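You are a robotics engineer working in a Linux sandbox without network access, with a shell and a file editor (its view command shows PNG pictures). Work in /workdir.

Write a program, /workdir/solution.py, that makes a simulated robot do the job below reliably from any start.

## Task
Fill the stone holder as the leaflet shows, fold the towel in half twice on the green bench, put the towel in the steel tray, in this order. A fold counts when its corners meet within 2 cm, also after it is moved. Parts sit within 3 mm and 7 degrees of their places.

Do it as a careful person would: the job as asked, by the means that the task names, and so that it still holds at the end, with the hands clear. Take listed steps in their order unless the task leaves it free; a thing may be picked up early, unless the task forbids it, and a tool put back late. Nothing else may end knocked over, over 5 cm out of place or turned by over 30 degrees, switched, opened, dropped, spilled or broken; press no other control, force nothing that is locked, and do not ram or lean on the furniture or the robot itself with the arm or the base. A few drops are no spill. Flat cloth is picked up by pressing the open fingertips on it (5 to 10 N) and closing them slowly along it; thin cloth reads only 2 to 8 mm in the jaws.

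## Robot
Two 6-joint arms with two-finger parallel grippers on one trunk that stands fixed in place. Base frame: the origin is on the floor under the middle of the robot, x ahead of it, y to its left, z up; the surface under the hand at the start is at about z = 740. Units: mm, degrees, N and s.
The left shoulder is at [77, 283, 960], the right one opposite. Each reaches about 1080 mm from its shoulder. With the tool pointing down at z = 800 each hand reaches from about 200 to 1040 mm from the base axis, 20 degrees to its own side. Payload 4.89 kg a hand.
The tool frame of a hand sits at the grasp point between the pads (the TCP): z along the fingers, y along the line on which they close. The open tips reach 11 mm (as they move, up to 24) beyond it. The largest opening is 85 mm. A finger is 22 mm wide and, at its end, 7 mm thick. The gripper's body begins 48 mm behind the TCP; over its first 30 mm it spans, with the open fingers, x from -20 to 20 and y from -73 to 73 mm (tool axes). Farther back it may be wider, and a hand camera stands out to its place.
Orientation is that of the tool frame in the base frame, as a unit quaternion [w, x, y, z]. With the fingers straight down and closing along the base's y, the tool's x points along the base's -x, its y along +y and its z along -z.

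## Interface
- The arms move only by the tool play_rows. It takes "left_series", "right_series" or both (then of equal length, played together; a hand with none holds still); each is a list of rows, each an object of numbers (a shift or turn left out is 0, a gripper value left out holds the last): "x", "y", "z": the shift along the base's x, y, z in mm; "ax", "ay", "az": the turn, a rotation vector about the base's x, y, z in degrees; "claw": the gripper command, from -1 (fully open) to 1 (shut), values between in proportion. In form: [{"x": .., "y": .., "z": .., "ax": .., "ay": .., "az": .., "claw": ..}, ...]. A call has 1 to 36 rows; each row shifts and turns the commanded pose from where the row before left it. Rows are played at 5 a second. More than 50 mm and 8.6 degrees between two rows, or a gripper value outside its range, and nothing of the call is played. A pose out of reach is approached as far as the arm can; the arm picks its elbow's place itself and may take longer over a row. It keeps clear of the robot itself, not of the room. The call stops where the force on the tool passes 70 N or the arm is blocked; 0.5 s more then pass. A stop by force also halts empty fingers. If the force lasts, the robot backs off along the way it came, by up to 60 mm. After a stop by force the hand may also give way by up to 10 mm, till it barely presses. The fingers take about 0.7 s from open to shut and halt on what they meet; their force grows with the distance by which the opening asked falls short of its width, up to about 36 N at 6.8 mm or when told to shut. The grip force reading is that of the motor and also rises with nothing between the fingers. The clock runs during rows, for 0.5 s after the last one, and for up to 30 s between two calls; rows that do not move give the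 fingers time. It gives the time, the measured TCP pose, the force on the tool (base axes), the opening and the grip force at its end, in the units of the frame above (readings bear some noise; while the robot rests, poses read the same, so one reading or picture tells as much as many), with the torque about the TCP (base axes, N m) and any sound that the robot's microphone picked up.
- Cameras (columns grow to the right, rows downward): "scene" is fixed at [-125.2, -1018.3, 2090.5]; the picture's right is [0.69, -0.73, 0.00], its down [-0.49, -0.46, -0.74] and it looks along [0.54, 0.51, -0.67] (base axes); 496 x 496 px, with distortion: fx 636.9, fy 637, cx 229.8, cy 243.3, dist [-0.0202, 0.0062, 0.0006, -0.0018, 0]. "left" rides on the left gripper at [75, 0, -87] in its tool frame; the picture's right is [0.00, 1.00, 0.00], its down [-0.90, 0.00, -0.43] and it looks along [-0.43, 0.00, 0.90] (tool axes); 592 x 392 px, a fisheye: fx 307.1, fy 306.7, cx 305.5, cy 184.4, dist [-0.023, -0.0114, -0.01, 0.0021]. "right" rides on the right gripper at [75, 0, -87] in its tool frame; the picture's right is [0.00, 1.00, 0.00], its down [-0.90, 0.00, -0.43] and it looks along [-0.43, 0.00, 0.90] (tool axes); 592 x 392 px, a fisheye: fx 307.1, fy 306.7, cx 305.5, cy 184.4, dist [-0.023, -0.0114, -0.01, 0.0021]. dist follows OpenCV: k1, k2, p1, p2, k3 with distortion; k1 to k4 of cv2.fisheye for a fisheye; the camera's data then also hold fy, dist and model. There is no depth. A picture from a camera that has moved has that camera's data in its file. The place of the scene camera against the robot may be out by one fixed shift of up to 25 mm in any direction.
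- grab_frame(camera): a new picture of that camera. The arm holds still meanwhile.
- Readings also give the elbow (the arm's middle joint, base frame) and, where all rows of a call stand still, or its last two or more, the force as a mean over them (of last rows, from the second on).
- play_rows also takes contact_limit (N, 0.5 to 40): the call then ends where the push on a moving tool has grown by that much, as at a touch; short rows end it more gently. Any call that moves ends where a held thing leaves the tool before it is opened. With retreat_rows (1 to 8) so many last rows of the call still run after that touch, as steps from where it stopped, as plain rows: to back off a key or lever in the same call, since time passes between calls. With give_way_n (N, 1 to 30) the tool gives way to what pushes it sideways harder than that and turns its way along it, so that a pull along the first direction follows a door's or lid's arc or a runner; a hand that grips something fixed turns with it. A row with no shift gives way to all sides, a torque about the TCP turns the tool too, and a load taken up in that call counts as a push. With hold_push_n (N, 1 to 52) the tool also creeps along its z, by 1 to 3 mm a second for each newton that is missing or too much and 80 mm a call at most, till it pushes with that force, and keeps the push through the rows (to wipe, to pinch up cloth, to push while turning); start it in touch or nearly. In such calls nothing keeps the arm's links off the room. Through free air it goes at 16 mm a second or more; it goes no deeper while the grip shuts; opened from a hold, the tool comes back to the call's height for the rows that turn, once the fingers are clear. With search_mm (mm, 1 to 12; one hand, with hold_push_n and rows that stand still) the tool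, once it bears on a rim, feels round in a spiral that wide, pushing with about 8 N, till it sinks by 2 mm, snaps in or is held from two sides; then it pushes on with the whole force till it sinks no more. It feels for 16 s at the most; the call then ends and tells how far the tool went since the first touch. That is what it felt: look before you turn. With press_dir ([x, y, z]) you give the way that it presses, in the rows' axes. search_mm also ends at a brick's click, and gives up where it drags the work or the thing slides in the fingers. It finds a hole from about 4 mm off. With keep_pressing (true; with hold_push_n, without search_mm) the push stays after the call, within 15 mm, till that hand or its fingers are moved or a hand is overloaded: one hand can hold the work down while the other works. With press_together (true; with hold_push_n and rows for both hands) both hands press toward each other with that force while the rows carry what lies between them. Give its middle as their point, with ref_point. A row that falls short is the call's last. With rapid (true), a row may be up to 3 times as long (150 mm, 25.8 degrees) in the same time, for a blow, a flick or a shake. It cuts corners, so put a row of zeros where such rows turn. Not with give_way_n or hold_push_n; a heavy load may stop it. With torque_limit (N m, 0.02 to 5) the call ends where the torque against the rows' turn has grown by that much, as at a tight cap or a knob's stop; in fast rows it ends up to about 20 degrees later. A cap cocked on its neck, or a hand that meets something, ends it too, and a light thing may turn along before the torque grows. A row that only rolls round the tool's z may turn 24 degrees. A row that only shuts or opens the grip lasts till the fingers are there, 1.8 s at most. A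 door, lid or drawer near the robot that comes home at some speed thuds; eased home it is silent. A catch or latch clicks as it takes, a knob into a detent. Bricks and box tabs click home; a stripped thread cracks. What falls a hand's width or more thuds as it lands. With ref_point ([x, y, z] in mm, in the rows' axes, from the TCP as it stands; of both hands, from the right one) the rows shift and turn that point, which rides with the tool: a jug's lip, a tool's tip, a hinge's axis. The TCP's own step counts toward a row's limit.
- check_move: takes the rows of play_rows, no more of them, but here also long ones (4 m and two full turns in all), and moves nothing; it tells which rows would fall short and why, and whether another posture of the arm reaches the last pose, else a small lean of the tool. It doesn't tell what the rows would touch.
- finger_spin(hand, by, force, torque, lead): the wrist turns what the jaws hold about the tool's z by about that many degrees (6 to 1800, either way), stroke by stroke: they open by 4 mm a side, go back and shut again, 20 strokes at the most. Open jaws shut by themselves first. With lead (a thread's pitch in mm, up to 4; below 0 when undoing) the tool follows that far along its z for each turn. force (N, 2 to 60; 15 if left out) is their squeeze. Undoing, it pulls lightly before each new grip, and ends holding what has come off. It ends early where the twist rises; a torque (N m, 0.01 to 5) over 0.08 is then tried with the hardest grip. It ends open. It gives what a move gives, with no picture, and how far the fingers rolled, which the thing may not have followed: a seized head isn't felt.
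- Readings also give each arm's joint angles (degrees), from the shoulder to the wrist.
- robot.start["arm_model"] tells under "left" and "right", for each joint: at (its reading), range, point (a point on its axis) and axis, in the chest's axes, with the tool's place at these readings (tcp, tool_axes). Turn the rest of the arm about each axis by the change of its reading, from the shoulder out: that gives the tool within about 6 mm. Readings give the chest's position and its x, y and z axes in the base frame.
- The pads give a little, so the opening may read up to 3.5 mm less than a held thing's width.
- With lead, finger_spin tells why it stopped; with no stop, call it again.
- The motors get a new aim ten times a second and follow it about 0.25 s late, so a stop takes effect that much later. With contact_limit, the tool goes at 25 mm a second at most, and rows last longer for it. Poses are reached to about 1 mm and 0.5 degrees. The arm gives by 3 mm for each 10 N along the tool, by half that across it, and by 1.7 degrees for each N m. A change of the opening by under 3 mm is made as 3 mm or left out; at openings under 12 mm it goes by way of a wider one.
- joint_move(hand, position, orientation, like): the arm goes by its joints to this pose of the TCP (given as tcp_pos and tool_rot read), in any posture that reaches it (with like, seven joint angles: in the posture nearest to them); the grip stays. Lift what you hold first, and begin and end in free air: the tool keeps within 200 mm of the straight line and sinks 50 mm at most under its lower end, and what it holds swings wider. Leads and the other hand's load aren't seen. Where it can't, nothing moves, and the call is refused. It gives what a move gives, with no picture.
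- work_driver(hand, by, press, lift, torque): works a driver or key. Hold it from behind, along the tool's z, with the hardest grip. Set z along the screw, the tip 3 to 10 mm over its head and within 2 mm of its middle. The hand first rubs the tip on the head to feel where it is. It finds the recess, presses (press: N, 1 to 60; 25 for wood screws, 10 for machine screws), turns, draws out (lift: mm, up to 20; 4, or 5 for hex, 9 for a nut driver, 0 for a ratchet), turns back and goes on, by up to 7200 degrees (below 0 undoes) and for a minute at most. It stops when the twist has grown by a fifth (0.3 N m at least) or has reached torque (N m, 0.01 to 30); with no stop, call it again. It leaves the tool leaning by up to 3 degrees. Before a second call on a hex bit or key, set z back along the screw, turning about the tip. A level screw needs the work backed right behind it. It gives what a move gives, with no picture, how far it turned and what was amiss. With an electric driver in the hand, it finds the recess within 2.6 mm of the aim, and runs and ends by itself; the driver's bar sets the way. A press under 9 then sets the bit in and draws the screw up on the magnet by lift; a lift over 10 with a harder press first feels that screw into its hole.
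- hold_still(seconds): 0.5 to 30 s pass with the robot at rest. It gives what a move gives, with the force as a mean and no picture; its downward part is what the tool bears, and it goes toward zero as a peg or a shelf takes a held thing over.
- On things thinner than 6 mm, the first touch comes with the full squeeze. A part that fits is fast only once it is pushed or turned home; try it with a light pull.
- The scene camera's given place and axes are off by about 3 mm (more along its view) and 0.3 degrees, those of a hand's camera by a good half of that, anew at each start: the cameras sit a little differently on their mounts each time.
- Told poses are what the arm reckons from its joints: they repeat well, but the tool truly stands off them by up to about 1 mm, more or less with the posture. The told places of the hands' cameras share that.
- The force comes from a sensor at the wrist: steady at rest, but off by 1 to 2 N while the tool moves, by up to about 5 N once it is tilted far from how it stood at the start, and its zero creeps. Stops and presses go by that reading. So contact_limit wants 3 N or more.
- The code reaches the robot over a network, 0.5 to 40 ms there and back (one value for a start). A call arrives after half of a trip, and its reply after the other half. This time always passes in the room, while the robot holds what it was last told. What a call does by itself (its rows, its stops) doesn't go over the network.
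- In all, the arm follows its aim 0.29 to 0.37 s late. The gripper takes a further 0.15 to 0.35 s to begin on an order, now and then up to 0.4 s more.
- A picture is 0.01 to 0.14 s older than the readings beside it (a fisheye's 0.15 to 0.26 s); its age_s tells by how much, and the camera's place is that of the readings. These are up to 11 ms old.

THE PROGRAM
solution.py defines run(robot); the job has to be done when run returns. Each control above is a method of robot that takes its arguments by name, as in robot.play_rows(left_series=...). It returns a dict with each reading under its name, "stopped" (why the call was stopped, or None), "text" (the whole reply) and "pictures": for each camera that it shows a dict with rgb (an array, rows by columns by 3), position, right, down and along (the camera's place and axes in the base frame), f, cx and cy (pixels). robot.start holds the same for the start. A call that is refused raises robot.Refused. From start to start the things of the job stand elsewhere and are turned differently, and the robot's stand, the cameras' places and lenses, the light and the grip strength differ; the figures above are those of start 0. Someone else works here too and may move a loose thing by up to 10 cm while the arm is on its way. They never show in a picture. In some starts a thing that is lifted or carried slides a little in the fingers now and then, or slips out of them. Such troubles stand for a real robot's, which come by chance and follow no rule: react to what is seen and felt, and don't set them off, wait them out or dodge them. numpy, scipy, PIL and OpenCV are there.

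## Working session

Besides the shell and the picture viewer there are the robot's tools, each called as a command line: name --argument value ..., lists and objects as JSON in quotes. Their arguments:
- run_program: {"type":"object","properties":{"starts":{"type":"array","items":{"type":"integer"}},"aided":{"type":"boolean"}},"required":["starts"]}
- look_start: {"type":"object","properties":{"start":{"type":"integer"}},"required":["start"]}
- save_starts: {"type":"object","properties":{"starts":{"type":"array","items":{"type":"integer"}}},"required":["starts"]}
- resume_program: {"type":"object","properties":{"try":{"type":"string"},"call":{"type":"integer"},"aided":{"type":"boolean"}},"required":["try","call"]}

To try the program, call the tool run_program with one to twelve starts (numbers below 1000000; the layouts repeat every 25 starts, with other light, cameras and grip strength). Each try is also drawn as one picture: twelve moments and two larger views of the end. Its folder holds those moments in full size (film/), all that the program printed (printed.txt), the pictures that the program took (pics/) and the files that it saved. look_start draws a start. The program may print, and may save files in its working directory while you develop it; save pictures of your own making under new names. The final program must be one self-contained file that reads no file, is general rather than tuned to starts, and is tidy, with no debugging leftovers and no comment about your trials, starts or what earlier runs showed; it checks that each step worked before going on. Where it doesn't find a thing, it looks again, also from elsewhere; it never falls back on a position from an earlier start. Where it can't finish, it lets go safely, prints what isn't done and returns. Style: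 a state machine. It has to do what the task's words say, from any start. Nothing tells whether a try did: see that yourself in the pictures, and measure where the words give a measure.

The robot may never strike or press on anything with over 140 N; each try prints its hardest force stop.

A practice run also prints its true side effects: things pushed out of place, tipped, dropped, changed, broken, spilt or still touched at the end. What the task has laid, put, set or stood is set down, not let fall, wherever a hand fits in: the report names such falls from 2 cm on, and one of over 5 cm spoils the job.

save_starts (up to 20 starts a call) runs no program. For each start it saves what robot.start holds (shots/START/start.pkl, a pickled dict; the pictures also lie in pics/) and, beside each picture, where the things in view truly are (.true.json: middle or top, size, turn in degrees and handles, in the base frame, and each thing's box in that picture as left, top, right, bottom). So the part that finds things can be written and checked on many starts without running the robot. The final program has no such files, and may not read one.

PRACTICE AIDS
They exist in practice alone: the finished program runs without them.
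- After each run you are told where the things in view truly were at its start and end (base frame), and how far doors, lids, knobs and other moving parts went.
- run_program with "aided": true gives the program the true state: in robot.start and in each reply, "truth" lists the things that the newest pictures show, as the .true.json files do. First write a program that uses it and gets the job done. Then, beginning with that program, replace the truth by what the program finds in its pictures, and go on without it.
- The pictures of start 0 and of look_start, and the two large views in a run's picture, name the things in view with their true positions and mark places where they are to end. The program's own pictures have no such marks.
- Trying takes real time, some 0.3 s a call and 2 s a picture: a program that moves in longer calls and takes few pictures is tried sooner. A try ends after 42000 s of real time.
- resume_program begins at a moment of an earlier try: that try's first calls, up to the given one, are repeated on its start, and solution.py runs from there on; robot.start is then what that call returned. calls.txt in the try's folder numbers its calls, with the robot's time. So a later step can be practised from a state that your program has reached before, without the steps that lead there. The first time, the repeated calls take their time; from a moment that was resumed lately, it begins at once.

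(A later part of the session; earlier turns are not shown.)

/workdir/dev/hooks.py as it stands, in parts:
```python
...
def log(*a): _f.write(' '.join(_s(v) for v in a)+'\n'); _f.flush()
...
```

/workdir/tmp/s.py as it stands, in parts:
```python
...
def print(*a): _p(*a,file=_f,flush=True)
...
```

```bash
cd /workdir && cat src/d2_towel.py src/e3_towel.py
```

```text
def upright_enough(hand, tips, axes):
    """A spot for a pinch; where the arm must, it leans, but only so that both fingertips stay level."""
    for angle in range(0, 41, 2):
        leaning = lean(bearing(axes[:, 0]), angle) @ axes
        if room_to_spare(hand, tips - 22 * leaning[:, 2], leaning) > 12:
            break
    return tips, leaning


def find_towel(views, expected, folds, shape=None):
    """The towel's corners near where it is expected, if it has the outline of so many folds.

    shape: its corners as they were before it was moved, for a side that cannot be seen now.
    """
    size, z = TOWEL_SIZES[folds], BENCH + (2, 4, 7)[folds]
    plan = Plan(expected[:2] - 380, expected[:2] + 380)
    place = find_patch(plan, bare_bench(views, plan.xy, z), size, expected[2] + np.arange(-45, 46, 3))
    if place is None:
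        return None
    shape = patch_corners(place, size) if shape is None else shape
    before = patch_place(shape)[0]
    corners = trace_patch(views, place[:2] + (shape - before[:2]) @ turn((before[2] - place[2]) * UP)[:2, :2], z)
    if corners is None:
        return None
    off = np.linalg.norm(corners - patch_corners(patch_place(corners)[0], size), axis=1)
    log("outline", folds, off)  #DBG
    return corners if off.max() < (16 if folds else 35) else None


def corners_meet(corners, folds):
    """Whether a folded towel's outline is as small as it is when its corners lie on each other."""
    sides = np.linalg.norm(corners - np.roll(corners, -1, 0), axis=1).reshape(2, 2).max(0)
    excess = np.maximum(sides - TOWEL_SIZES[folds], 0)
    excess[folds - 1] *= 2                      # a crease that is off its place shows by half only
    return np.linalg.norm(excess) < 16


def side_middle(views, start, end):
    """The middle of a side of the flat towel, which may be drawn in by a ridge."""
    middle, way = (start + end) / 2, heading(bearing(end - start))[:2]
    _, out = bench_begins(views, middle - 45 * way, middle + 45 * way, 14, BENCH + 2)
    return middle + np.median(out) * np.array([way[1], -way[0]]) if len(out) > 5 else middle


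def front_edge(views, guess, y):
    """The x of the bench's front edge about this y."""
    _, out = bench_begins(views, np.array([guess, y - 200]), np.array([guess, y + 200]), 12, BENCH)
    return guess + np.median(out) if len(out) > 15 else guess


def far_end(views, guess, yaw):
    """The right and left corner of the doubled towel's far end."""
    back = 70 * heading(yaw + 180)[:2]
    for reach in (18, 6):
        sides = [trace_side(views, *ends, reach, BENCH + 3)
                 for ends in ((guess[0] + back, guess[0]), guess, (guess[1], guess[1] + back))]
        if None in sides:
            break
        guess = np.array([crossing(sides[0][1], sides[1][0]), crossing(sides[1][1], sides[2][0])])
    return guess


def has_shifted(views, corners):
    """Whether the bare bench shows where the towel with these corners should lie."""
    place, size = patch_place(corners)
    plan = Plan(corners.min(0), corners.max(0))
    covered = (np.abs(in_axes_of(place, plan.xy)) < size / 2 - 10).all(2)
    log("exposed", np.sum(covered & (bare_bench(views, plan.xy, BENCH + 4) > 0.5)))  #DBG
    return np.sum(covered & (bare_bench(views, plan.xy, BENCH + 4) > 0.5)) > 80


def find_tray(views, plan):
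    return find_patch(plan, bare_bench(views, plan.xy, TRAY_RIM - 6), (TRAY_SIDE, TRAY_SIDE), range(0, 90, 3))


def stripes(views, plan):
    """Where on the plan the towel's red stripes show."""
    redness = [view.balanced[0] - view.balanced[1] for view in views]
    return seen_from_above(views, redness, plan.xy, BENCH + 10) > 0.17
    # ------------------------------------------------------------ the towel

    def see_towel(self):
        """Measure how the towel lies, and choose what it needs next."""
        self.resume = self.see_towel
        views = self.towel_views(self.misses)
        self.misses += 1
        for folds in {0: [0], 1: [1, 0], 2: [2, 1]}[self.folds]:
            corners = find_towel(views, self.scene.towel, folds, self.corners if folds == self.folds else None)
            if corners is not None:
                break
        else:
            raise Trouble("the towel does not lie as it should")
        if folds and not corners_meet(corners, folds):
            raise Trouble("the towel's corners do not meet")
        self.folds = self.folds_seen = folds
        self.misses, self.corners, self.views = 0, corners, views
        self.scene.towel = patch_place(corners)[0]
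        log("towel", folds, corners, patch_place(corners), true_towel(self))  #DBG
        if folds == 0:
            return self.first_fold
        if folds == 1:
            self.scene.front = front_edge(views, self.scene.front, self.scene.towel[1])
            overhang = self.scene.front - corners[2:, 0]
            log("overhang", self.scene.front, overhang)  #DBG
            square = abs(wrap(self.scene.towel[2] - 90)) < 4 and np.abs(overhang - OVERHANG).max() < 5
            return self.second_fold if square else self.turn_strip
        return self.line_up

    def towel_views(self, attempt):
        """Pictures from nearly straight above the towel's four quarters; from higher up if it was missed."""
        corners = patch_corners(self.scene.towel, TOWEL_SIZES[self.folds])
        (near, right), (far, left) = corners.min(0) + 40, corners.max(0) - 40
        near, far = np.clip([near * (self.folds == 2), far - 50], self.scene.front + 20, self.scene.front + 250)
        spread = 50 * min(attempt, 2)
        spots = (near, left + spread), (near, right - spread), (far, right - spread), (far, left + spread)
        return [self.look_from("left", (x + 75 - spread, y, 945 + spread)) for x, y in spots]

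    def confirm_towel(self, hands):
        if self.corners is not None and has_shifted([self.arms.look(hand) for hand in hands], self.corners):
            raise Trouble("the towel is not where it was")

    def has_cloth(self, *hands):
        return all(0.9 < self.arms.opening(hand) < 12 for hand in hands)

    def press(self, spots, opening, force):
        """Set the open fingertips down on the cloth. spots: for each hand, the place of the tips and its axes."""
        def above(height):
            return {hand: [(tips + height * UP - tip_reach(opening) * axes[:, 2], axes)]
                    for hand, (tips, axes) in spots.items()}

        for hand, (pose,) in above(110).items():
            self.arms.fly(hand, pose, self.scene.cruise(), opening)
        self.confirm_towel(spots)
        self.arms.follow(above(50))
        self.arms.follow(above(9), step=25)
        self.on_cloth = list(spots)
        self.arms.play({hand: [Arms.row()] * 9 for hand in spots}, hold_push_n=force, press_dir=[0, 0, -1])

    def pinch(self, spots, force):
        """Gather a pleat of cloth between the fingertips."""
        self.press(spots, 36, force)
        self.arms.jaws(spots, 28, 21, 13, 0, hold_push_n=force, press_dir=[0, 0, -1])
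        if not self.has_cloth(*spots):
            raise Trouble("the fingers did not catch the towel")

    def lead_cloth(self, ways, step=20):
        """Lead the hands that hold the towel through their poses, as long as they do hold it."""
        for _ in range(4):
            first, way = next(iter(ways.items()))
            points = np.array([self.arms.aim[first][0]] + [pose[0] for pose in way])
            stopped = self.arms.follow(ways, step=step, swing=6)
            if not self.has_cloth(*ways):
                break
            if not stopped:
                return
            off = np.linalg.norm(points - self.arms.aim[first][0], axis=1)
            leg = (off[:-1] + off[1:] - np.linalg.norm(np.diff(points, axis=0), axis=1)).argmin()
            ways = {hand: poses[leg:] for hand, poses in ways.items()}
        raise Trouble("the towel slipped or was caught")

    def leave_cloth(self, opening=None, ways=None):
        """Open the jaws and leave the towel, straight up unless the ways are given."""
        hands, self.on_cloth = self.on_cloth, []
        if opening:
            self.arms.jaws(hands, opening, opening)
        self.arms.follow(ways or {hand: [self.arms.shifted(hand, 70 * UP)] for hand in hands}, step=20)

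    def lay_cloth_down(self):
        """Break off the work on the towel: lower what is held of it, and let go."""
        if self.on_cloth:
            drop = min(self.arms.aim[hand][0][2] for hand in self.on_cloth) - BENCH - 40
            if drop > 10:
                self.arms.follow({hand: [self.arms.shifted(hand, -drop * UP)] for hand in self.on_cloth},
                                 contact_limit=6)
            self.leave_cloth(36)

    def first_fold(self):
        """Lift the towel by its middle line so that it hangs doubled, and lay it down toward the robot."""
        scene, corners = self.scene, self.corners
        right, left = side_middle(self.views, *corners[:2]), side_middle(self.views, *corners[2:])
        middle, yaw, half = (left + right) / 2, bearing(left - right) - 90, np.linalg.norm(left - right) / 2 - 20
        log("middle", right, left, half)  #DBG

        def hands(xy, height, yaw=0.0, tilt=0.0, apart=TOWEL_SIZES[1][1] / 2 - 20):
            return {hand: (at_height(xy, BENCH + 1 + height) + side * apart * heading(yaw + 90),
                           lean(yaw + 180, tilt) @ down(yaw + 90 * side)) for hand, side in SIDE.items()}

        def ways(*stations):
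            return {hand: [within_reach(hand, *station[hand]) for station in stations] for hand in SIDE}

        self.pinch({hand: upright_enough(hand, *spot) for hand, spot in hands(middle, 0, yaw, apart=half).items()}, 6)
        end, top = np.array([scene.front + 80, np.mean(scene.sides)]), TOWEL_SIZES[1][0] + 3
        start = end + [1.2 * (top - 10), 0]
        self.folds, self.corners, scene.towel = 1, None, np.r_[end + [TOWEL_SIZES[1][0] / 2 - 18, 0], 0]
        self.lead_cloth(ways(hands(middle, 100, yaw, apart=half),
                             hands(0.7 * middle + 0.3 * start, top + 10, yaw / 2, 9),
                             hands(start, top + 10, tilt=18)), step=25)
        self.lead_cloth(ways(*[hands(start + share * (end - start), top + share * (10 - top), tilt=18 + 2 * share)
                               for share in np.linspace(0, 1, 4)]))
        self.leave_cloth(30, ways(hands(end - [22, 0], 40, tilt=20), hands(end - [22, 0], 130, tilt=10)))
        return self.see_towel

    def slide(self, spot, camera, shift, swing=0.0):
        """Set two fingertips on the folded towel, and slide and turn it with them."""
        self.park("right")
        self.press({"left": (at_height(spot, BENCH + 4 + 2 * self.folds), down(camera))}, 70, 5)
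        count = math.ceil(min(36, max(abs(swing) / 5.5, np.linalg.norm(shift[:2]) / 10, 4)))
        self.arms.play({"left": [Arms.row(at_height(shift, 0) / count, swing / count * UP)] * count},
                       hold_push_n=5, press_dir=[0, 0, -1])
        self.leave_cloth()

    def shove(self, goal):
        """Bring the folded towel to a place on the bench."""
        place = self.scene.towel
        swing = 1.05 * (goal[2] - place[2]) + np.clip(goal[2] - place[2], -2, 2)    # the cloth lags behind the fingers
        cameras = place[2] + np.arange(-720, 721, 180 if self.folds == 1 else 90)
        self.slide(place, cameras[np.abs(cameras + swing / 2 - 166).argmin()], goal - place, swing)
        self.scene.towel = goal
        return self.see_towel

    def turn_strip(self):
        """Turn the doubled towel so that one end stands out over the bench's edge, its spine on the right."""
        length = patch_place(self.corners)[1][1]
        return self.shove(np.array([self.scene.front - OVERHANG + length / 2, np.mean(self.scene.sides) - 30, 90]))

    def second_fold(self):
        """Take the overhanging end by its faces, draw it back and fold it over onto the far end."""
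        arms, scene = self.arms, self.scene
        far, near, half = self.corners[:2], self.corners[[3, 2]], patch_place(self.corners)[1][1] / 2
        yaw = bearing((far - near).sum(0))
        bites = (scene.front + 0.5 - near[:, :1]) * heading(yaw)[:2]
        grips, flap = near + bites, half - bites[:, 0].mean()

        def ways(line, *stations):
            """Stations (ahead, height, tilt) are given from a line across the towel, right to left."""
            inward, found = heading(bearing(line[1] - line[0])), {}
            for (hand, side), end in zip((("right", -1), ("left", 1)), line):
                turns = [lean(yaw + 180, tilt) @ down(yaw + 90 * side, 20) for _, _, tilt in stations]
                found[hand] = [(at_height(end, BENCH + height) + ahead * heading(yaw) - side * 23 * inward
                                - tip_reach(0) * axes[:, 2], axes) for (ahead, height, _), axes in zip(stations, turns)]
            return found

        for hand in ("left", "right"):
            arms.fly(hand, ways(grips, (-65, 90, 32))[hand][0], scene.cruise(), opening=50)
        self.confirm_towel(SIDE)
        arms.follow(ways(grips, (-55, 4, 45)))
        arms.follow(ways(grips, (-1, 4, 45), (0, 7, 45)), step=20)
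        self.on_cloth = list(SIDE)
        arms.jaws(SIDE, 38, 26, 14, 0, 0)
        if not self.has_cloth(*SIDE):
            self.leave_cloth(44, ways(grips, (-55, 7, 45), (-65, 90, 32)))
            raise Trouble("the fingers did not catch the towel's end")
        self.lead_cloth(ways(grips, (-15, 22, 45), (-95, 35, 45)))
        far = far - 96 * heading(yaw)[:2]
        self.folds, self.corners, scene.towel = 2, None, np.r_[far.mean(0) - half / 2 * heading(yaw)[:2], yaw + 90]
        self.lead_cloth(ways(far - bites, (-1.55 * flap, 80, 27), (-flap, flap - 10, 7), (-0.5 * flap, 90, -7)))
        far = far_end([arms.look(hand) for hand in SIDE], far, yaw)
        log("far", far, true_towel(self))  #DBG
        home = far - bites + 5 * heading(yaw + 90)[:2] + 2 * heading(yaw)[:2]
        self.lead_cloth(ways(home, (-20, 41, -12), (0, 16, -12)))
        self.leave_cloth(20, ways(home, (25, 36, -6), (25, 60, 0), (-20, 120, 10)))
        return self.see_towel

    def see_tray(self):
        """Find the tray anew and return the pictures of it."""
        scene = self.scene
        for shift in ELSEWHERE:
            views = [self.look_from("left", at_height(scene.tray, 985) + shift + (-70, y, 0)) for y in (-70, 70)]
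            tray = find_tray(views, Plan(scene.tray[:2] - 300, scene.tray[:2] + 300))
            if tray is not None:
                scene.tray = tray
                return views
        raise Trouble("the tray is not in sight")

    def line_up(self):
        """Turn the folded towel's closed corner toward the tray, from where it can be drawn in."""
        scene, place = self.scene, self.scene.towel
        self.see_tray()
        goal = scene.run_up()
        goal[2] = place[2] + wrap(goal[2] - place[2] + 20) - 20
        log("line_up", scene.tray, goal, scene.from_tray(self.corners[3]))  #DBG
        near = abs(goal[2] - place[2]) < 10 and np.linalg.norm((goal - place)[:2]) < 25
        return self.draw_in if near and scene.from_tray(self.corners[3]) > 26 else self.shove(goal)

    def scoop(self, spot, inward):
        """Take all layers at an edge: one fingertip holds them down while the other, lower, sweeps in to it."""
        self.press({"left": (spot, lean(inward + 180, 6) @ down(inward - 90))}, 40, 7)
        rows = [Arms.row(10 / 3 * heading(inward), opening=opening) for opening in np.linspace(40, 0, 7)[1:]]
        self.arms.play({"left": rows + [Arms.row()] * 3}, hold_push_n=7, press_dir=[0, 0, -1])
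        if not self.has_cloth("left"):
            raise Trouble("the fingers did not catch the towel's corner")

    def draw_in(self):
        """Take the closed corner and draw the towel, low, over the tray's rim and along its diagonal."""
        scene = self.scene
        yaw, tray = scene.towel[2], at_height(scene.tray, 0)
        course = yaw + CLOSED_CORNER
        diagonal = course - scene.askew(course)
        spot = at_height(self.corners[3], BENCH + 5) + 12 * heading(yaw - 90) + 8 * heading(yaw)
        self.scoop(spot, yaw)
        spot += 20 * heading(yaw)
        stations = [(spot + ahead * heading(course), height, course, 0) for ahead, height in ((20, 45), (70, 60))]
        stations += [(tray + ahead * heading(diagonal), height, diagonal, tilt)
                     for ahead, height, tilt in ((-30, 60, 6), (58, 48, 15), (98, 18, 15))]
        way = [within_reach("left", at_height(xy, BENCH + 1 + height), lean(toward + 180, tilt) @ down(toward + 132))
               for xy, height, toward, tilt in stations]
        self.resume, self.corners = self.check_tray, None
        self.lead_cloth({"left": way}, step=15)
        self.leave_cloth(26)
        return self.check_tray

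    def check_tray(self):
        """See the whole towel inside the tray's rim; if it is not, slide it further in or out for a new try."""
        scene, views = self.scene, self.see_tray()
        plan = Plan(scene.tray[:2] - 420, scene.tray[:2] + (200, 420))
        outside = scene.from_tray(plan.xy)
        near = (scene.on_bench(plan.xy) > 15) & (outside < 230) & (plan.xy[..., 1] > scene.holder[1] + 290)
        cloth = stripes(views, plan) & near
        over_rim = (bare_bench(views, plan.xy, TRAY_RIM - 6) < -0.5) & near & (outside > 10) & (outside < 30)
        log("end", np.sum(cloth & (outside == 0)), np.sum(cloth), np.sum(over_rim), true_towel(self))  #DBG
        if np.sum(over_rim) < 40 or np.sum(cloth) < 60:
            return self.finish if np.sum(cloth & (outside == 0)) > 60 else self.see_towel
        middle = np.median(plan.xy[cloth], axis=0)
        across = bearing(scene.tray[:2] - middle)
        camera = 166 + wrap(across - 166, 180)
        if scene.from_tray(middle) == 0:
            spot = scene.tray[:2] + turn(scene.tray[2] * UP)[:2, :2] @ np.clip(in_axes_of(scene.tray, middle), -60, 60)
            self.slide(spot, camera, scene.tray[:2] - middle)
            return self.check_tray
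        scene.towel[:2] = scene.run_up()[:2]
        spot = middle - max(65 - scene.from_tray(middle), 0) * heading(across)[:2]
        self.slide(spot, camera, scene.towel[:2] - middle)
        return self.see_towel

    def finish(self):
        self.park(*SIDE)
        print("Done: the holder is full, and the folded towel lies in the tray.")
```

```bash
cd /workdir && cat dev/tlog.sh; sh dev/tlog.sh 048_start437 | cut -c1-220 | tail -60
```

```text
# short towel log
awk '/STATE see_towel/{f=1} f' runs/$1/log.txt | grep -E "^(STATE [ftsdl][iuerh][rcano]|SETBACK|towel|overhang|far|end|outline|patch)|ROW|stopped|SHORT|press_dir" | grep -v "STATE see" | sed 's/\.[0-9][0-9]*//g; s/press_dir.*\]//' | cut -c1-${2:-260}
patch [182 319] 0 [729 82 0]
outline 1 [0 1 1 1]
towel 1 [[640 -76] [821 -75] [818 241] [640 241]] [[730 82 0] [179 317]] None
overhang 580 [-238 -60]
STATE turn_strip None
play left:[[728 83 761] 70 [-0 0 1]] 9 hold_push_n:5    896
play left:[[717 53 758] 70 [0 1 4]] 18 hold_push_n:5    900
patch [182 319] 0 [714 56 78]
outline 1 [3 2 2 1]
towel 1 [[850 -64] [890 108] [581 178] [540 4]] [[715 56 77] [177 317]] None
overhang 579 [-2 38]
STATE turn_strip None
play left:[[717 56 763] 70 [0 -0 1]] 9 hold_push_n:5    924
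play left:[[720 51 759] 70 [-0 0 1]] 4 hold_push_n:5    926
patch [182 319] 0 [715 56 78]
outline 1 [2 1 2 1]
towel 1 [[850 -64] [890 108] [581 179] [540 5]] [[715 56 77] [178 317]] None
overhang 579 [-2 38]
STATE turn_strip None
play left:[[714 56 763] 70 [-0 0 1]] 9 hold_push_n:5    950
play left:[[718 51 759] 70 [0 0 1]] 4 hold_push_n:5    951
patch [182 319] 0 [715 56 78]
outline 1 [2 2 2 1]
towel 1 [[850 -64] [890 108] [581 178] [540 4]] [[715 56 77] [178 317]] None
overhang 579 [-2 38]
STATE turn_strip None
play left:[[714 57 764] 70 [0 0 1]] 9 hold_push_n:5    977
play left:[[718 53 760] 70 [-0 0 1]] 4 hold_push_n:5    978
patch [182 319] 0 [715 56 78]
outline 1 [2 2 2 1]
towel 1 [[850 -64] [890 108] [581 179] [540 4]] [[716 57 77] [178 317]] None
overhang 579 [-2 38]
STATE turn_strip None
play left:[[716 57 765] 70 [0 0 2]] 9 hold_push_n:5    1001
play left:[[719 52 761] 70 [-0 0 1]] 4 hold_push_n:5    1003
patch [182 319] 0 [715 56 78]
outline 1 [2 1 2 1]
towel 1 [[850 -64] [890 108] [581 179] [540 4]] [[715 57 77] [178 317]] None
overhang 579 [-2 38]
STATE turn_strip None
play left:[[715 56 763] 70 [0 -0 1]] 9 hold_push_n:5    1028
play left:[[718 52 759] 70 [-0 0 1]] 4 hold_push_n:5    1029
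patch [182 319] 0 [715 56 78]
outline 1 [2 1 2 1]
towel 1 [[850 -64] [890 108] [581 179] [540 5]] [[715 57 77] [178 317]] None
overhang 579 [-2 38]
STATE turn_strip None
play left:[[714 56 765] 70 [-0 0 1]] 9 hold_push_n:5    1052
play left:[[718 52 761] 70 [-0 0 1]] 4 hold_push_n:5    1054
patch [182 319] 0 [715 56 78]
outline 1 [2 1 2 1]
towel 1 [[850 -64] [890 108] [582 178] [540 4]] [[715 56 77] [178 317]] None
overhang 579 [-2 38]
STATE turn_strip None
play left:[[716 56 764] 70 [-0 0 2]] 9 hold_push_n:5    1079
play left:[[719 53 761] 70 [-0 0 1]] 4 hold_push_n:5    1080
patch [182 319] 0 [715 56 78]
outline 1 [2 2 2 1]
towel 1 [[850 -64] [890 108] [581 178] [540 5]] [[715 57 77] [178 317]] None
overhang 579 [-2 38]
```

```bash
cd /workdir && awk '/STATE turn_strip/{c++} c>=1 && c<=3' runs/048_start437/log.txt | grep -E "^(play|STATE)" | sed 's/\.[0-9][0-9]*//2g' | cut -c1-170 | grep -E "hold_push|STATE" | head -20; for r in 048_start434 048_start439 048_start441 048_start436 048_start435 048_start438; do echo $r; awk '/STATE see_towel/{f=1} f' runs/$r/log.txt | grep -E "^(towel|STATE turn|STATE line|STATE second|STATE draw)" | sed 's/\.[0-9][0-9]*//g; s/\[\[.*\]\] \[\[/[[/' | tr '\n' ';' | cut -c1-700; echo; done; ls runs/048_start437 runs/048_start437/film
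```

```text
STATE turn_strip None
play left:[[728.8 83 761] 70 [-0 0 1]] 9 hold_push_n:5 press_dir:[0 0 -1]   896
play left:[[717.3 53 758] 70 [0 1 4]] 18 hold_push_n:5 press_dir:[0 0 -1]   900
STATE see_towel None
STATE turn_strip None
play left:[[717.1 56 763] 70 [0 -0 1]] 9 hold_push_n:5 press_dir:[0 0 -1]   924
play left:[[720.5 51 759] 70 [-0 0 1]] 4 hold_push_n:5 press_dir:[0 0 -1]   926
STATE see_towel None
STATE turn_strip None
play left:[[714.5 56 763] 70 [-0 0 1]] 9 hold_push_n:5 press_dir:[0 0 -1]   950
play left:[[718.4 51 759] 70 [0 0 1]] 4 hold_push_n:5 press_dir:[0 0 -1]   951
STATE see_towel None
048_start434
towel 0 [[788 66 8] [357 309]] None;towel 1 [[732 81 0] [179 318]] None;STATE turn_strip None;towel 1 [[718 51 91] [181 318]] None;STATE turn_strip None;towel 1 [[720 51 91] [181 318]] None;STATE second_fold None;towel 2 [[707 50 91] [183 162]] None;STATE line_up None;towel 2 [[677 196 -110] [183 162]] None;STATE line_up None;towel 2 [[676 202 -98] [183 161]] None;STATE line_up None;STATE draw_in None;

048_start439
towel 0 [[806 130 0] [355 308]] None;towel 1 [[733 128 0] [178 317]] None;STATE turn_strip None;towel 1 [[721 99 91] [179 317]] None;STATE second_fold None;towel 2 [[710 101 92] [182 159]] None;STATE line_up None;towel 2 [[667 253 -95] [180 160]] None;STATE line_up None;STATE draw_in None;

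048_start441
towel 0 [[829 61 0] [355 309]] None;towel 1 [[775 30 0] [180 319]] None;STATE turn_strip None;towel 1 [[768 6 91] [180 319]] None;STATE second_fold None;towel 2 [[754 17 91] [183 157]] None;STATE line_up None;towel 2 [[716 135 -93] [182 157]] None;STATE line_up None;STATE draw_in None;

048_start436
towel 0 [[802 -9 -0] [356 310]] None;towel 1 [[733 -23 -0] [179 321]] None;STATE turn_strip None;towel 1 [[718 -56 92] [180 321]] None;STATE turn_strip None;towel 1 [[721 -53 90] [180 321]] None;STATE second_fold None;towel 2 [[710 -51 89] [184 161]] None;STATE line_up None;towel 2 [[680 150 -108] [184 161]] None;STATE line_up None;towel 2 [[673 153 -96] [184 161]] None;STATE line_up None;STATE draw_in None;

048_start435
towel 0 [[803 78 -0] [356 308]] None;towel 1 [[728 78 0] [180 317]] None;STATE turn_strip None;towel 1 [[713 51 92] [178 317]] None;STATE turn_strip None;towel 1 [[717 50 90] [178 317]] None;STATE second_fold None;towel 2 [[705 66 91] [183 155]] None;STATE line_up None;towel 2 [[701 162 -106] [182 158]] None;STATE line_up None;towel 2 [[702 163 -95] [183 157]] None;STATE line_up None;STATE draw_in None;

048_start438
towel 0 [[785 10 -2] [357 310]] None;towel 1 [[730 -18 0] [180 320]] None;STATE turn_strip None;towel 1 [[717 -48 92] [181 319]] None;STATE turn_strip None;towel 1 [[719 -48 91] [181 319]] None;STATE second_fold None;towel 2 [[706 -52 90] [182 160]] None;STATE line_up None;towel 2 [[716 86 -98] [182 161]] None;STATE line_up None;STATE draw_in None;

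runs/048_start437:
calls.txt
film
film.png
log.txt
pics
printed.txt
solution.py
views.pkl

runs/048_start437/film:
00_0s.png
01_24s.png
02_63s.png
03_119s.png
04_181s.png
05_226s.png
06_336s.png
07_416s.png
08_602s.png
09_785s.png
10_1024s.png
11_1101s.png
```

```bash
cd /workdir && cat src/d1_scene.py
```

```text
# ---------------------------------------------------------------- room for hands and parts

def hand_balls(opening):
    """Balls (x, y, z, radius) in the tool's axes that fill the hand, its camera and the wrist."""
    gap, tip = opening / 2, tip_reach(opening)
    balls = [(75, 0, -87, 24), (48, 0, -95, 18), (0, 0, -95, 40), (0, 0, -140, 42), (0, 0, -190, 45),
             (0, 0, -242, 62)] + [(0, y, -68, 21) for y in (-20, 0, 20)]
    for s in (-1, 1):
        balls += [(x, s * (gap + 3.5), tip - z, 3.5) for x in (-8.5, 0, 8.5) for z in (2.5, 12, 22)]
        balls += [(0, s * (gap + 7), tip - 31, 8), (0, s * (gap + 12), tip - 50, 15), (0, s * (36 + gap / 2), -62, 19)]
    return np.array(balls, float)


def held_as(pose, tool):
    """A part's pose in the tool's axes."""
    return (pose[0] - tool[0]) @ tool[1], tool[1].T @ pose[1]


def part_at(tool, hold):
    return tool[0] + tool[1] @ hold[0], tool[1] @ hold[1]


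def tool_at(pose, hold):
    axes = pose[1] @ hold[1].T
    return pose[0] - axes @ hold[0], axes


def upright_box(part, pose):
    """The upright box (middle, axes, half sizes) round a part."""
    level = pose[1][:2] * part.size
    axes = turn(bearing(level[:, np.linalg.norm(level, axis=0).argmax()]) * UP)
    return pose[0], axes, np.abs(axes.T @ pose[1]) @ part.size / 2


def slab(place, size, top, offset=(0, 0)):
    """A box that stands on the bench at a place (x, y, turn)."""
    axes = turn(place[2] * UP)
    return (at_height(place, (BENCH + top) / 2) + axes @ [*offset, 0], axes,
            np.array([*size, top - BENCH]) / 2)


def beside(points, box):
    """How far points lie outside an upright box, seen from above."""
    middle, axes, half = box
    return np.linalg.norm(np.maximum(np.abs((points - middle) @ axes[:, :2]) - half[:2], 0), axis=-1)


def lift_needed(balls, positions, axes, boxes, aside, above):
    """For many poses: how much higher the balls must be to clear the bench and the boxes."""
    points = np.reshape(positions, (-1, 1, 3)) + balls[:, :3] @ np.reshape(axes, (-1, 3, 3)).transpose(0, 2, 1)
    floor = np.tile(BENCH + balls[:, 3], (len(points), 1))
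    for box in boxes:
        top, gap = box[0][2] + box[2][2], beside(points, box) - aside
        height = np.sqrt(np.maximum(balls[:, 3] ** 2 - np.maximum(gap, 0) ** 2, 0))
        floor = np.where(gap < balls[:, 3], np.maximum(floor, top + height), floor)
    return (floor + above - points[..., 2]).max(1)


@dataclass
class Grasp:
    hand: str
    hold: tuple                                 # the part's pose in the tool's axes
    width: float
    opening: float
    face: np.ndarray                            # the normal, in the part's axes, of the face that the hand comes from

    def way_out(self, pose):
        """The direction in which the open hand comes and goes."""
        way = pose[1] @ self.face + 0.4 * UP
        return way / np.linalg.norm(way)

    def can_stand(self, up):
        """Whether the part can be left with this own direction upward."""
        return abs(up @ self.hold[1][1]) < 0.1 and up @ -self.hold[1][2] > 0.33

    def raisings(self, part):
        """The part's own directions that this grasp can turn upward: to stand it upright, or on its end."""
        ups = [UP] if part.round else [UP, -UP, heading(0), heading(180)]
        return [up for up in ups if self.can_stand(up)]

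    def closed_on(self, pose, tool):
        """The grasp as it has come out: the jaws centre the part and lay it along their pads."""
        position, axes = held_as(pose, tool)
        squared = turn(np.degrees(np.cross(axes @ self.hold[1][1], [0, 1, 0]))) @ axes
        return replace(self, hold=(position * [1, 0, 1], squared))


def ways_to_grasp(hand, part, pose, for_pocket):
    """Grasps across the part, each with how awkward it is. Those for the pocket come from above, across its width."""
    size, frames = part.size, [np.eye(3)]
    if part.round:
        axis = pose[1][:, 2]
        closings = [heading(90 + a) for a in (0, 30, -30, 60, -60, 90)] if axis[2] > 0.9 else [np.cross(UP, axis)]
        frames = [pose[1].T @ square_to(axis, closing) for closing in closings]
    faces = [(2, 1)] if for_pocket else itertools.permutations(range(3), 2)
    for frame, (outward, across), sign, flip in itertools.product(frames, faces, (1, -1), (1, -1)):
        face, closing = sign * frame[:, outward], flip * frame[:, across]
        from_below = pose[1][2] @ face < -0.3 or part.round and face[2] < -0.3
        if size[across] > 76 or abs(pose[1][2] @ closing) > 0.7 or from_below:
            continue
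        ahead = np.cross(closing, face)
        shifts = (0, 20, -20) if size[3 - outward - across] > 70 else (0,)
        for tilt, gap, shift in itertools.product((15, 25) if for_pocket else (15, 25, 35, 0), (8, 4), shifts):
            axes = np.column_stack([ahead, closing, face]) @ down(180, tilt)
            if outward == 2:
                deepest = 52 if part.round else min(part.height - 27, 30)
            else:
                deepest = min(size[outward] - 3 - 11 * math.sin(math.radians(tilt)) - 4 * (size[outward] > 23), 30)
            wrist = pose[1] @ axes
            awkward = (abs(wrap(bearing(wrist[:, 1]) - 90)) / 60 + 3 * (1 + wrist[2, 2]) + abs(shift) / 5
                       + (8 - gap) / 2 + abs(tilt - 15) / 15)
            for depth in [deepest] + [less for less in (16, 11) if less < deepest - 2 and not for_pocket]:
                tips = face * (size[outward] / 2 - depth) + ahead * (shift + depth * math.tan(math.radians(tilt)) / 3)
                hold = held_as((np.zeros(3), np.eye(3)), (tips - tip_reach(size[across]) * axes[:, 2], axes))
                grasp = Grasp(hand, hold, size[across], min(size[across] + 2 * gap, 85), face)
                yield awkward + 8 * (1 - depth / deepest), grasp


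class Scene:
    """Where everything is, and the grasps and ways that this leaves."""

    def __init__(self):
        self.holder = self.towel = self.tray = self.front = self.sides = None
        self.poses = {}

    def seat(self, part, grasp=None, lift=0.0):
        """The part's pose in its pocket or so far above that; with a grasp, the way round that suits the hand."""
        axes = turn(self.holder[2] * UP)
        xy = self.holder[:2] + axes[:2, :2] @ part.pocket
        if grasp:
            axes = axes @ square_to(grasp.face, grasp.hold[1][1]).T
        return resting(part, xy, axes, HOLDER_TOP - POCKET_DEPTH + lift)

    def work_area(self, around=(0, 0), reach=np.inf):
        """The plan of the bench before the leaflet, or of its part round a point."""
        return Plan(np.maximum((self.front - 10, self.sides[0] - 10), np.subtract(around[:2], reach)),
                    np.minimum((self.holder[0] + 100, self.sides[1] + 10), np.add(around[:2], reach)))

    def part_boxes(self, but=None):
        return [upright_box(part, pose) for part, pose in self.poses.items() if part != but]

    def boxes(self, but=None):
        boxes = self.part_boxes(but) + [slab(self.holder, HOLDER_SIZE, HOLDER_TOP),
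                                        slab(self.holder, (60, 480), BENCH + 60, (135, 30)),
                                        slab(self.holder, (200, 480), BENCH + 280, (265, 30))]
        if self.towel is not None:
            boxes.append(slab(self.towel, TOWEL_SIZES[0], BENCH + 4))
        if self.tray is not None:
            boxes += [slab(self.tray + [0, 0, angle], (6, TRAY_SIDE), TRAY_RIM, (TRAY_SIDE / 2 - 3, 0))
                      for angle in (0, 90, 180, 270)] + [slab(self.tray, (TRAY_SIDE, TRAY_SIDE), BENCH + 4)]
        return boxes

    def cruise(self):
        return max([CRUISE] + [middle[2] + half[2] + 55 for middle, _, half in self.part_boxes()])

    def on_bench(self, points):
        """How far points lie inside the bench's front and side edges."""
        x, y = points[..., 0], points[..., 1]
        return np.minimum(x - self.front, np.minimum(y - self.sides[0], self.sides[1] - y))

    def has_room(self, grasp, pose, boxes):
        """Whether the open hand can come to the part in this pose and leave again."""
        position, axes = tool_at(pose, grasp.hold)
        way = position + np.array([0, 25, 50, 90])[:, None] * grasp.way_out(pose)
        aloft = at_height(way[-1], max(CRUISE, pose[0][2] + 130))
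        return (-axes[2, 2] > math.cos(math.radians(71)) and position[1] * SIDE[grasp.hand] > -330
                and all(room_to_spare(grasp.hand, place, axes) > 18 for place in (position, way[-1], aloft))
                and lift_needed(hand_balls(grasp.opening), way, [axes] * len(way), boxes, 1.5, 1).max() <= 0)

    def grasps(self, hand, part, pose, for_pocket):
        """The grasps that there is room for, the handiest first."""
        boxes = self.boxes(part)
        ranked = sorted(ways_to_grasp(hand, part, pose, for_pocket), key=lambda pair: pair[0])
        return (grasp for _, grasp in ranked if self.has_room(grasp, pose, boxes))

    def pocket_grasp(self, part, pose):
        return next(self.grasps("right", part, pose, True), None)

    def free_spots(self, part):
        """Bare places before the holder, those with room and near the part first."""
        steps = itertools.product(np.arange(55, 215, 25), np.arange(-210, 240, 25))
        spots = np.array([[self.front + x, self.holder[1] + y, BENCH] for x, y in steps])
        room = np.min([self.on_bench(spots)] + [beside(spots, box) for box in self.boxes(part)], axis=0)
        order = np.argsort(0.08 * np.linalg.norm(spots - self.poses[part][0], axis=1) - np.minimum(room, 60))
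        return spots[order[room[order] > 22]]

    def set_downs(self, part, grasp, spot, up):
        """The poses at a spot, with this own direction upward, in which the hand can leave the part."""
        boxes, closing = self.boxes(part), grasp.hold[1][1]
        for angle in (0, 30, -30, 60, -60, 90, -90, 120, -120):
            axes = turn(angle * UP) @ square_to(up, closing).T
            pose = resting(part, spot, axes)
            rims = np.pad(solids(part)[0].middles, ((0, 0), (0, 1)))
            if (self.on_bench(corners_of(part, pose)).min() > 20 and self.has_room(grasp, pose, boxes)
                    and lift_needed(rims, *pose, boxes, 10, -1)[0] <= 0):
                yield pose

    def detour(self, part):
        """A grasp and a pose on the bench from which the part can go to its pocket, or can be raised for that."""
        pose, spots = self.poses[part], self.free_spots(part)[:40]
        grasps = [grasp for hand in ("right", "left")
                  for grasp in itertools.islice(self.grasps(hand, part, pose, False), 40)]
        for upright, spot, grasp in itertools.product((True, False), spots, grasps):
            for up in grasp.raisings(part):
                for target in self.set_downs(part, grasp, spot, up) if bool(up[2]) == upright else ():
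                    if self.pocket_grasp(part, target):
                        return grasp, target
        for spot, grasp in itertools.product(spots, grasps):
            up = grasp.face if part.round else upward(pose[1])
            if grasp.can_stand(up) and np.linalg.norm(spot[:2] - pose[0][:2]) > 50:
                for target in self.set_downs(part, grasp, spot, up):
                    if any(later.raisings(part) for later in self.grasps("right", part, target, False)):
                        return grasp, target
        return None, None

    def place_aside(self, part, grasp, shun=None):
        """The nearest pose on the bench, well away from a part to shun, in which this part can be left as it is."""
        for spot in self.free_spots(part):
            if shun is None or beside(spot, upright_box(shun, self.poses[shun])) > 80:
                for target in self.set_downs(part, grasp, spot, upward(self.poses[part][1])):
                    return target
        return None

    def low_way(self, part, grasp, start, end):
        """The tool's poses that carry the part from start to above end, low and round what is in the way."""
        rims = np.vstack([solid.middles for solid in solids(part)])[::2] @ grasp.hold[1].T + grasp.hold[0]
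        balls = np.vstack([hand_balls(grasp.width), np.pad(rims, ((0, 0), (0, 1)))])
        boxes, ways = self.boxes(part) + [slab(self.towel, TOWEL_SIZES[0], BENCH + TOWEL_RIDGES)], []
        middle, right_of_holder = (start[0] + end[0]) / 2, self.holder[1] - HOLDER_SIZE[1] / 2 - 38
        swing = 4 * np.linalg.norm(turn_between(start[1], turning(grasp.hand, start, end, [0.25])[0]))
        routes = [[middle + [x, y, 0]] for x in (0, -50, 50, -110, 110) for y in (0, -50, 50, -110, 110)]
        routes += [[end[0] - short] for short in ([130, 0, 0], [0, 70, 0], [90, 80, 0])]
        routes += [[np.array([x, right_of_holder, end[0][2]]) for x in (self.holder[0] - 128, end[0][0] - 15)]]
        for route in routes:
            shares = np.linspace(0, 1, 2 + int(max(np.linalg.norm(route[0] - start[0]) / 18, swing / 6)))
            positions = np.vstack([start[0] + np.outer(shares, route[0] - start[0])]
                                  + [np.linspace(a, b, 2 + int(np.linalg.norm(b - a) / 18))[1:]
                                     for a, b in zip(route, route[1:] + [end[0]])])
            axes = np.vstack([turning(grasp.hand, start, end, shares), [end[1]] * (len(positions) - len(shares))])
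            lift = lift_needed(balls, positions, axes, boxes, 9, 14)
            positions[:, 2] = maximum_filter1d(positions[:, 2] + lift, 3)
            height = positions[:, 2] - min(start[0][2], end[0][2])
            risk = 2 * np.maximum(height - 45, 0) + 3 * np.maximum(45 - self.on_bench(positions), 0)
            ways.append((np.sum(15 + height + risk), list(zip(positions, axes))))
        for _, way in sorted(ways, key=lambda pair: pair[0]):
            if all(room_to_spare(grasp.hand, *pose) > 5 for pose in way):
                return way
        raise Trouble(f"there is no way to carry the {part.name}")

    def from_tray(self, points):
        """How far points lie outside the tray."""
        return np.linalg.norm(np.maximum(np.abs(in_axes_of(self.tray, points)) - TRAY_SIDE / 2, 0), axis=-1)

    def askew(self, course):
        """The angle between a course and the nearest of the tray's diagonals."""
        return wrap(course - self.tray[2] - 45, 90)

    def run_up(self):
        """The best place for the folded towel before it is drawn into the tray, closed corner first."""
        options = []
        for course in range(10, 130, 2):
            places = (np.r_[self.tray[:2] - distance * heading(course)[:2], course - CLOSED_CORNER]
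                      for distance in itertools.count(250, 4))
            place = next(place for place in places if self.from_tray(patch_corners(place, TOWEL_SIZES[2])[3]) > 36)
            corners = patch_corners(place, TOWEL_SIZES[2])
            reach = min(room_to_spare("left", at_height(xy, BENCH + 130), down(180)) for xy in (place, corners[3]))
            room = min(self.on_bench(corners).min() + 8, reach - 15,
                       corners[:, 1].min() - self.holder[1] - HOLDER_SIZE[1] / 2 - 20)
            options.append((abs(self.askew(course)) + 3 * max(-room, 0), course, place))
        return min(options, key=lambda option: option[0])[2]


def has_gone(part, scene, view):
    """Whether the picture should show the part plainly, and does not."""
    pose = scene.poses[part]
    near = np.linalg.norm(pose[0] - view.place) < 330 and view.shows(pose[0])
    if not near or hidden(view.place, corners_of(part, pose), scene.part_boxes(part)).mean() > 0.3:
        return False
    share = Sighting(part, [view]).coloured(pose)
    log("neighbour", part.colour, share)  #DBG
    return share is not None and share < 0.35
```

```bash
cd /workdir && for r in 048_start437 048_start434 048_start436 048_start435 048_start438 047_start405 047_start407; do echo $r; awk '/STATE turn_strip/{c++} /STATE second/{exit} c>=1 && c<=2' runs/$r/log.txt | grep -E "^play" | grep -B1 -A0 -E "hold_push" | sed 's/press_dir.*\]//; s/play left://' | cut -c1-110 | grep -v '^--' | head -6; done; grep -n "hold_push" runs/048_start437/calls.txt | head -3 | cut -c1-300; tail -3 runs/048_start437/calls.txt | cut -c1-300
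```

```text
048_start437
[[728.5 83.6 768.4] 70 [0 0.5 1.9]] 2    894.1
[[728.8 83.5 761.3] 70 [-0.4 0 1.8]] 9 hold_push_n:5    896.6
[[717.3 53.8 758.6] 70 [0.5 1.1 4.3]] 18 hold_push_n:5    900.8
[[717.4 56.3 770.1] 70 [-0.4 0 1.7]] 2    922.2
[[717.1 56.4 763] 70 [0.2 -0.1 1.6]] 9 hold_push_n:5    924.7
[[720.5 51.9 759.4] 70 [-0.2 0.5 1.6]] 4 hold_push_n:5    926.1
048_start434
[[731.4 80.5 766.5] 70.3 [-0.2 -0.5 -0.3]] 2    914.1
[[731.6 80.6 757.9] 70.8 [-1.3 0.7 4.4]] 9 hold_push_n:5    916.7
[[720.5 50.4 757.5] 70.8 [-0.1 0.7 4.5]] 18 hold_push_n:5    921
[[718.8 51.2 768.6] 70.3 [0 -0.5 0]] 2    942.5
[[718.9 51.1 757.7] 70.8 [-1.6 0 5]] 9 hold_push_n:5    945.1
[[721.5 51.3 757.7] 70.8 [-2.1 -0.7 5.1]] 4 hold_push_n:5    946.6
048_start436
[[731.8 -23.8 767.3] 70.5 [0.7 -0.3 0.8]] 2    902.5
[[732.1 -23.7 757.3] 70.8 [-0.2 0.7 4.8]] 9 hold_push_n:5    904.9
[[721.3 -52.3 757.5] 70.8 [0.6 1.4 4.1]] 18 hold_push_n:5    909.1
[[717.8 -57.6 768.3] 70.5 [0.2 -0.4 0.1]] 2    932.6
[[717.8 -57.8 757.2] 70.8 [-0.6 0.3 5.4]] 9 hold_push_n:5    935
[[721.9 -54.3 757.4] 70.8 [-1 -1.7 4.9]] 4 hold_push_n:5    936.5
048_start435
[[726.6 78 767] 70 [0.8 -1 0.6]] 2    840
[[727.1 77.8 757.7] 70.4 [-0.5 0.1 5.7]] 9 hold_push_n:5    842.5
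[[716.8 50.1 757.9] 70.4 [0.5 0.3 4.4]] 18 hold_push_n:5    846.8
[[713.7 50.6 769] 70 [0.8 -1 0.1]] 2    868.4
[[714.2 50.2 757.7] 70.4 [-1.2 -0.1 6.1]] 9 hold_push_n:5    870.9
[[720.5 49 757.6] 70.4 [-1.8 -0.4 5.4]] 4 hold_push_n:5    872.4
048_start438
[[729.7 -18.5 766.4] 70 [0.3 -0.2 -0.6]] 2    775
[[729.7 -18.7 758.2] 70.4 [-0.5 0.4 4.4]] 9 hold_push_n:5    777.5
[[718.8 -49.4 757.9] 70.4 [0.6 0.4 4.1]] 18 hold_push_n:5    781.7
[[716.6 -46.7 767.5] 70 [-0.2 0 -0.7]] 2    802.9
[[716.7 -47.1 758.1] 70.4 [0.3 -0.5 5]] 9 hold_push_n:5    805.4
[[720.3 -48.7 757.8] 70.7 [-1.7 0.4 5]] 4 hold_push_n:5    806.8
047_start405
[[773.6 125.9 767.4] 70.4 [0.6 0.3 0]] 2    672.4
[[773.6 125.4 758.8] 70.8 [0.3 1.9 4.8]] 9 hold_push_n:5    674.9
[[768.6 96.5 758.6] 70.8 [-0.2 1.6 4.3]] 18 hold_push_n:5    679.2
[[762.6 96.1 768.5] 70.4 [0.2 -0.2 -0.1]] 2    700
[[762.6 95.9 758.8] 70.8 [0.9 -1.3 4.6]] 9 hold_push_n:5    702.5
[[769.1 96.1 758.8] 70.8 [-1.4 -0.7 4.2]] 4 hold_push_n:5    704
047_start407
[[732.2 79 767.2] 69.9 [-0.2 -0.4 0.7]] 2    607.9
[[732.5 78.7 757.7] 70.3 [-1.4 -0.6 5.4]] 9 hold_push_n:5    610.4
[[720.1 49.4 757.7] 70.8 [0.4 0.2 5.1]] 18 hold_push_n:5    614.7
[[719.6 48 769] 69.9 [-0.8 -0.7 1.3]] 2    636.1
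[[719.3 48.1 760.6] 69.9 [0.4 -0.9 0.2]] 9 hold_push_n:5    638.7
[[722.5 47.7 757.8] 70.3 [-1.2 -1.4 4]] 4 hold_push_n:5    640.2
606 1096.5 s hold_still
607 1096.5 s grab_frame
608 1100.5 s play_rows
```

View /workdir/runs/048_start437/film/11_1101s.png

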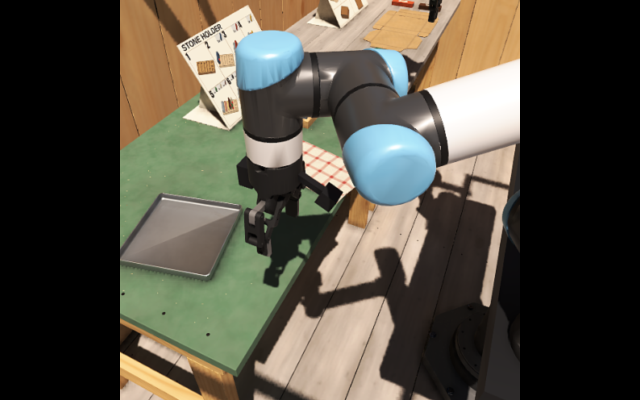

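```bash
cd /workdir && cat > tmp/t40.py <<'E'
import re,glob,numpy as np,collections
S=collections.defaultdict(list)
for f in sorted(glob.glob('runs/04[5678]_start*/log.txt')):
    L=open(f).read().split('\n'); st=None; P=[]
    for l in L:
        if l.startswith('STATE'): st=l.split()[1]; P=[]
        if l.startswith('play'):
            P.append(l)
            if ' 9 hold_push_n' in l and len(P)>2 and 'hold_push' not in P[-2]:
                g=lambda s:[(float(m[0]),float(m[1])) for m in re.findall(r'\[\[\S+ \S+ (\S+)\] \S+ \[\S+ \S+ (\S+)\]\]',s)]
                for a,b,c in zip(g(P[-3]),g(P[-2]),g(l)):
                    S[st].append((a[1],b[1],c[1],c[1]-a[1],b[0]-c[0]))
for k,v in S.items():
    v=np.array(v); print(k,len(v))
    for n,c in zip(('zero50','zero9','end','end-zero','travel'),v.T): print('  ',n,np.percentile(c,[0,10,50,90,100]).round(1))
E
python3 tmp/t40.py
```

```text
first_fold 78
   zero50 [-1.5 -0.3  0.2  0.9  2.2]
   zero9 [-1.3 -0.5  0.2  1.1  1.8]
   end [1.2 4.7 6.  6.7 7.1]
   end-zero [0.1 4.5 5.7 6.7 7.5]
   travel [ 6.4  6.7  7.8  9.  10.1]
turn_strip 67
   zero50 [-0.8 -0.5  0.2  1.2  2.2]
   zero9 [-0.9 -0.4  0.2  1.3  1.9]
   end [0.2 1.3 4.9 5.7 6.1]
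   end-zero [-0.9  0.2  4.8  5.8  6.4]
   travel [ 5.6  7.6  9.2 10.7 11.6]
line_up 45
   zero50 [-1.  -0.5  0.3  1.1  1.7]
   zero9 [-0.7 -0.4  0.2  0.9  1.6]
   end [0.9 2.1 4.7 5.8 6.2]
   end-zero [-0.8  1.4  4.4  5.6  6.3]
   travel [ 7.5  8.2  9.9 11.1 11.9]
draw_in 38
   zero50 [-0.7 -0.5  0.2  1.   1.6]
   zero9 [-0.8 -0.3  0.2  1.   1.6]
   end [1.2 5.1 6.9 8.1 8.7]
   end-zero [0.9 4.7 6.6 8.4 9.1]
   travel [ 2.3  3.6  8.6  9.3 10.2]
```

```bash
cd /workdir && for r in 048_start434 048_start439; do echo == $r; awk '/STATE insert white/{f=1} f{print; n++} /SETBACK/{if(f) exit}' runs/$r/log.txt | sed 's/press_dir.*\]//; s/play right://' | cut -c1-150 | tail -16; done; grep -h -A30 "STATE insert white" runs/04[678]_start*/log.txt | grep -E "^lead" | awk '{print $2}' | sort -n | tr '\n' ' '
```

```text
== 048_start434
STATE insert white
[[918.9 -325.1 844] 13.9 [1.3 -1.3 -1.5]] 2    377.1
[[919.3 -324.8 836.1] 13.9 [0.3 -1.5 -0.6]] 1    378
[[918.5 -325.8 836.7] 13.9 [0.5 -1.5 -0.6]] 1    379.9
[[918.3 -325.6 836.2] 13.9 [0.9 -1 -0.3]] 1    381.9
[[917.7 -326 836.7] 13.9 [1 -0.7 -0.7]] 1    383.9
[[918.2 -325.3 836.6] 13.9 [0.9 -1.3 -0.8]] 1    385.8
[[918.9 -324.6 823.8] 13.9 [0.6 -1.1 -0.3]] 9 contact_limit:3   388.4
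[[917 -325 823.8] 13.9 [0.8 -1.7 -0.1]] 23 contact_limit:3 stopped in row 10 (right hand): the force on the tool changed by as much as was asked; the 
[[914.7 -325 823.8] 13.9 [1.4 -2.3 -0.2]] 20 contact_limit:3 stopped in row 10 (right hand): the force on the tool changed by as much as was asked; th
lead 1.25 0 0.6
[[928 -324.9 821.5] 13.9 [-3 -0.5 4.1]] 6 contact_limit:8   395.4
[[927.4 -325.1 819.7] 13.9 [0.2 -1 -1.5]] 10 contact_limit:7 stopped in row 5 (right hand): the force on the tool changed by as much as was asked; the
insert 5.08 [0.08 0.03 0.04]
SETBACK the long slip stone did not go into its pocket
== 048_start439
STATE insert white
[[920.5 -277.3 838.4] 14 [-0.7 -0.1 -1.8]] 2    326.5
[[920.7 -276.8 830.6] 14 [-0.8 0.2 -1.3]] 1    327.3
[[920.8 -276.4 830.3] 14 [-0.9 0 -1.6]] 1    329.1
[[920.9 -276.2 830.3] 14 [-1 -0.2 -1.5]] 1    331
[[921 -276.2 829.9] 14 [-1.1 -0.2 -1.9]] 1    332.8
[[920.9 -276.3 830.5] 14 [-1 0 -2]] 1    334.6
[[919.5 -277.2 817.8] 14 [-0.4 1.7 -1.3]] 9 contact_limit:3   337.1
[[917.1 -277 818.4] 14 [0 0.8 -1]] 23 contact_limit:3 stopped in row 10 (right hand): the force on the tool changed by as much as was asked; the  339.
lead 0.69 0 0
[[925.7 -275.8 814.2] 14 [-1.1 0.4 -1.9]] 6 contact_limit:8 stopped in row 6 (right hand): the force on the tool changed by as much as was asked; the 
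[[925.7 -276 813.6] 14 [-0.4 0.2 -2.1]] 11 contact_limit:7 stopped in row 4 (right hand): the force on the tool changed by as much as was asked; the  
insert 5 [-0.03 -0.1 0.02]
SETBACK the long slip stone did not go into its pocket
-1.25 0.12 0.15 0.22 0.22 0.38 0.41 0.5 0.56 0.67 0.68 0.69 0.69 0.69 0.79 0.79 0.8 0.84 0.9 0.93 0.98 1.03 1.05 1.2 1.25 1.3 1.39 1.47 1.5 1.53 1.58 1.69 2.02 2.17 2.36 2.57 
```

```bash
cd /workdir && cat > tmp/t41.py <<'E'
import re,glob,numpy as np,collections
S=collections.defaultdict(list); F=collections.Counter(); N=collections.Counter()
for f in sorted(glob.glob('runs/04[5678]_start*/log.txt')):
    st=None; last=None
    for l in open(f):
        if l.startswith('STATE'): st=l.split()[1:3]; last=None; N[tuple(st)]+=1
        if l.startswith('lead'): last=float(l.split()[1]); S[st[1]].append(last)
        if l.startswith('SETBACK') and st[0]=='insert': print(f[5:17],st[1],last,l.strip()[8:])
for k,v in S.items(): print(k,len(v),np.percentile(v,[0,10,50,90,100]).round(2))
E
python3 tmp/t41.py; grep -h SETBACK runs/04[5678]_start*/log.txt | sed 's/the [a-z ]*\(stone\|strop\|bar\|flask\)/the X/' | sort | uniq -c | sort -rn
```

```text
046_start421 brown 1.52 the leather strop did not go into its pocket
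047_start406 black None the rubbing stone did not go into its pocket
047_start416 blue None the coarse water stone met the pocket's rim
047_start428 blue 2.06 the coarse water stone did not go into its pocket
047_start433 blue 2.68 the coarse water stone did not go into its pocket
047_start433 pink None the polishing bar did not go into its pocket
048_start434 white 1.25 the long slip stone did not go into its pocket
048_start439 white 0.69 the long slip stone did not go into its pocket
blue 43 [-0.61 -0.06  0.7   1.24  2.68]
red 41 [0.13 0.3  0.76 1.17 1.38]
yellow 41 [-1.08 -0.37  0.65  1.23  1.79]
brown 41 [-0.41  0.04  0.56  1.52  2.86]
white 42 [-1.25  0.24  0.96  1.81  2.57]
     16 SETBACK the X slipped or met something
      9 SETBACK the X is not in sight
      8 SETBACK the X is not where it was
      8 SETBACK a pose is out of the arm's reach
      7 SETBACK the X did not go into its pocket
      6 SETBACK the right hand was stopped on its way
      3 SETBACK the X
      1 SETBACK the X met the pocket's rim
```

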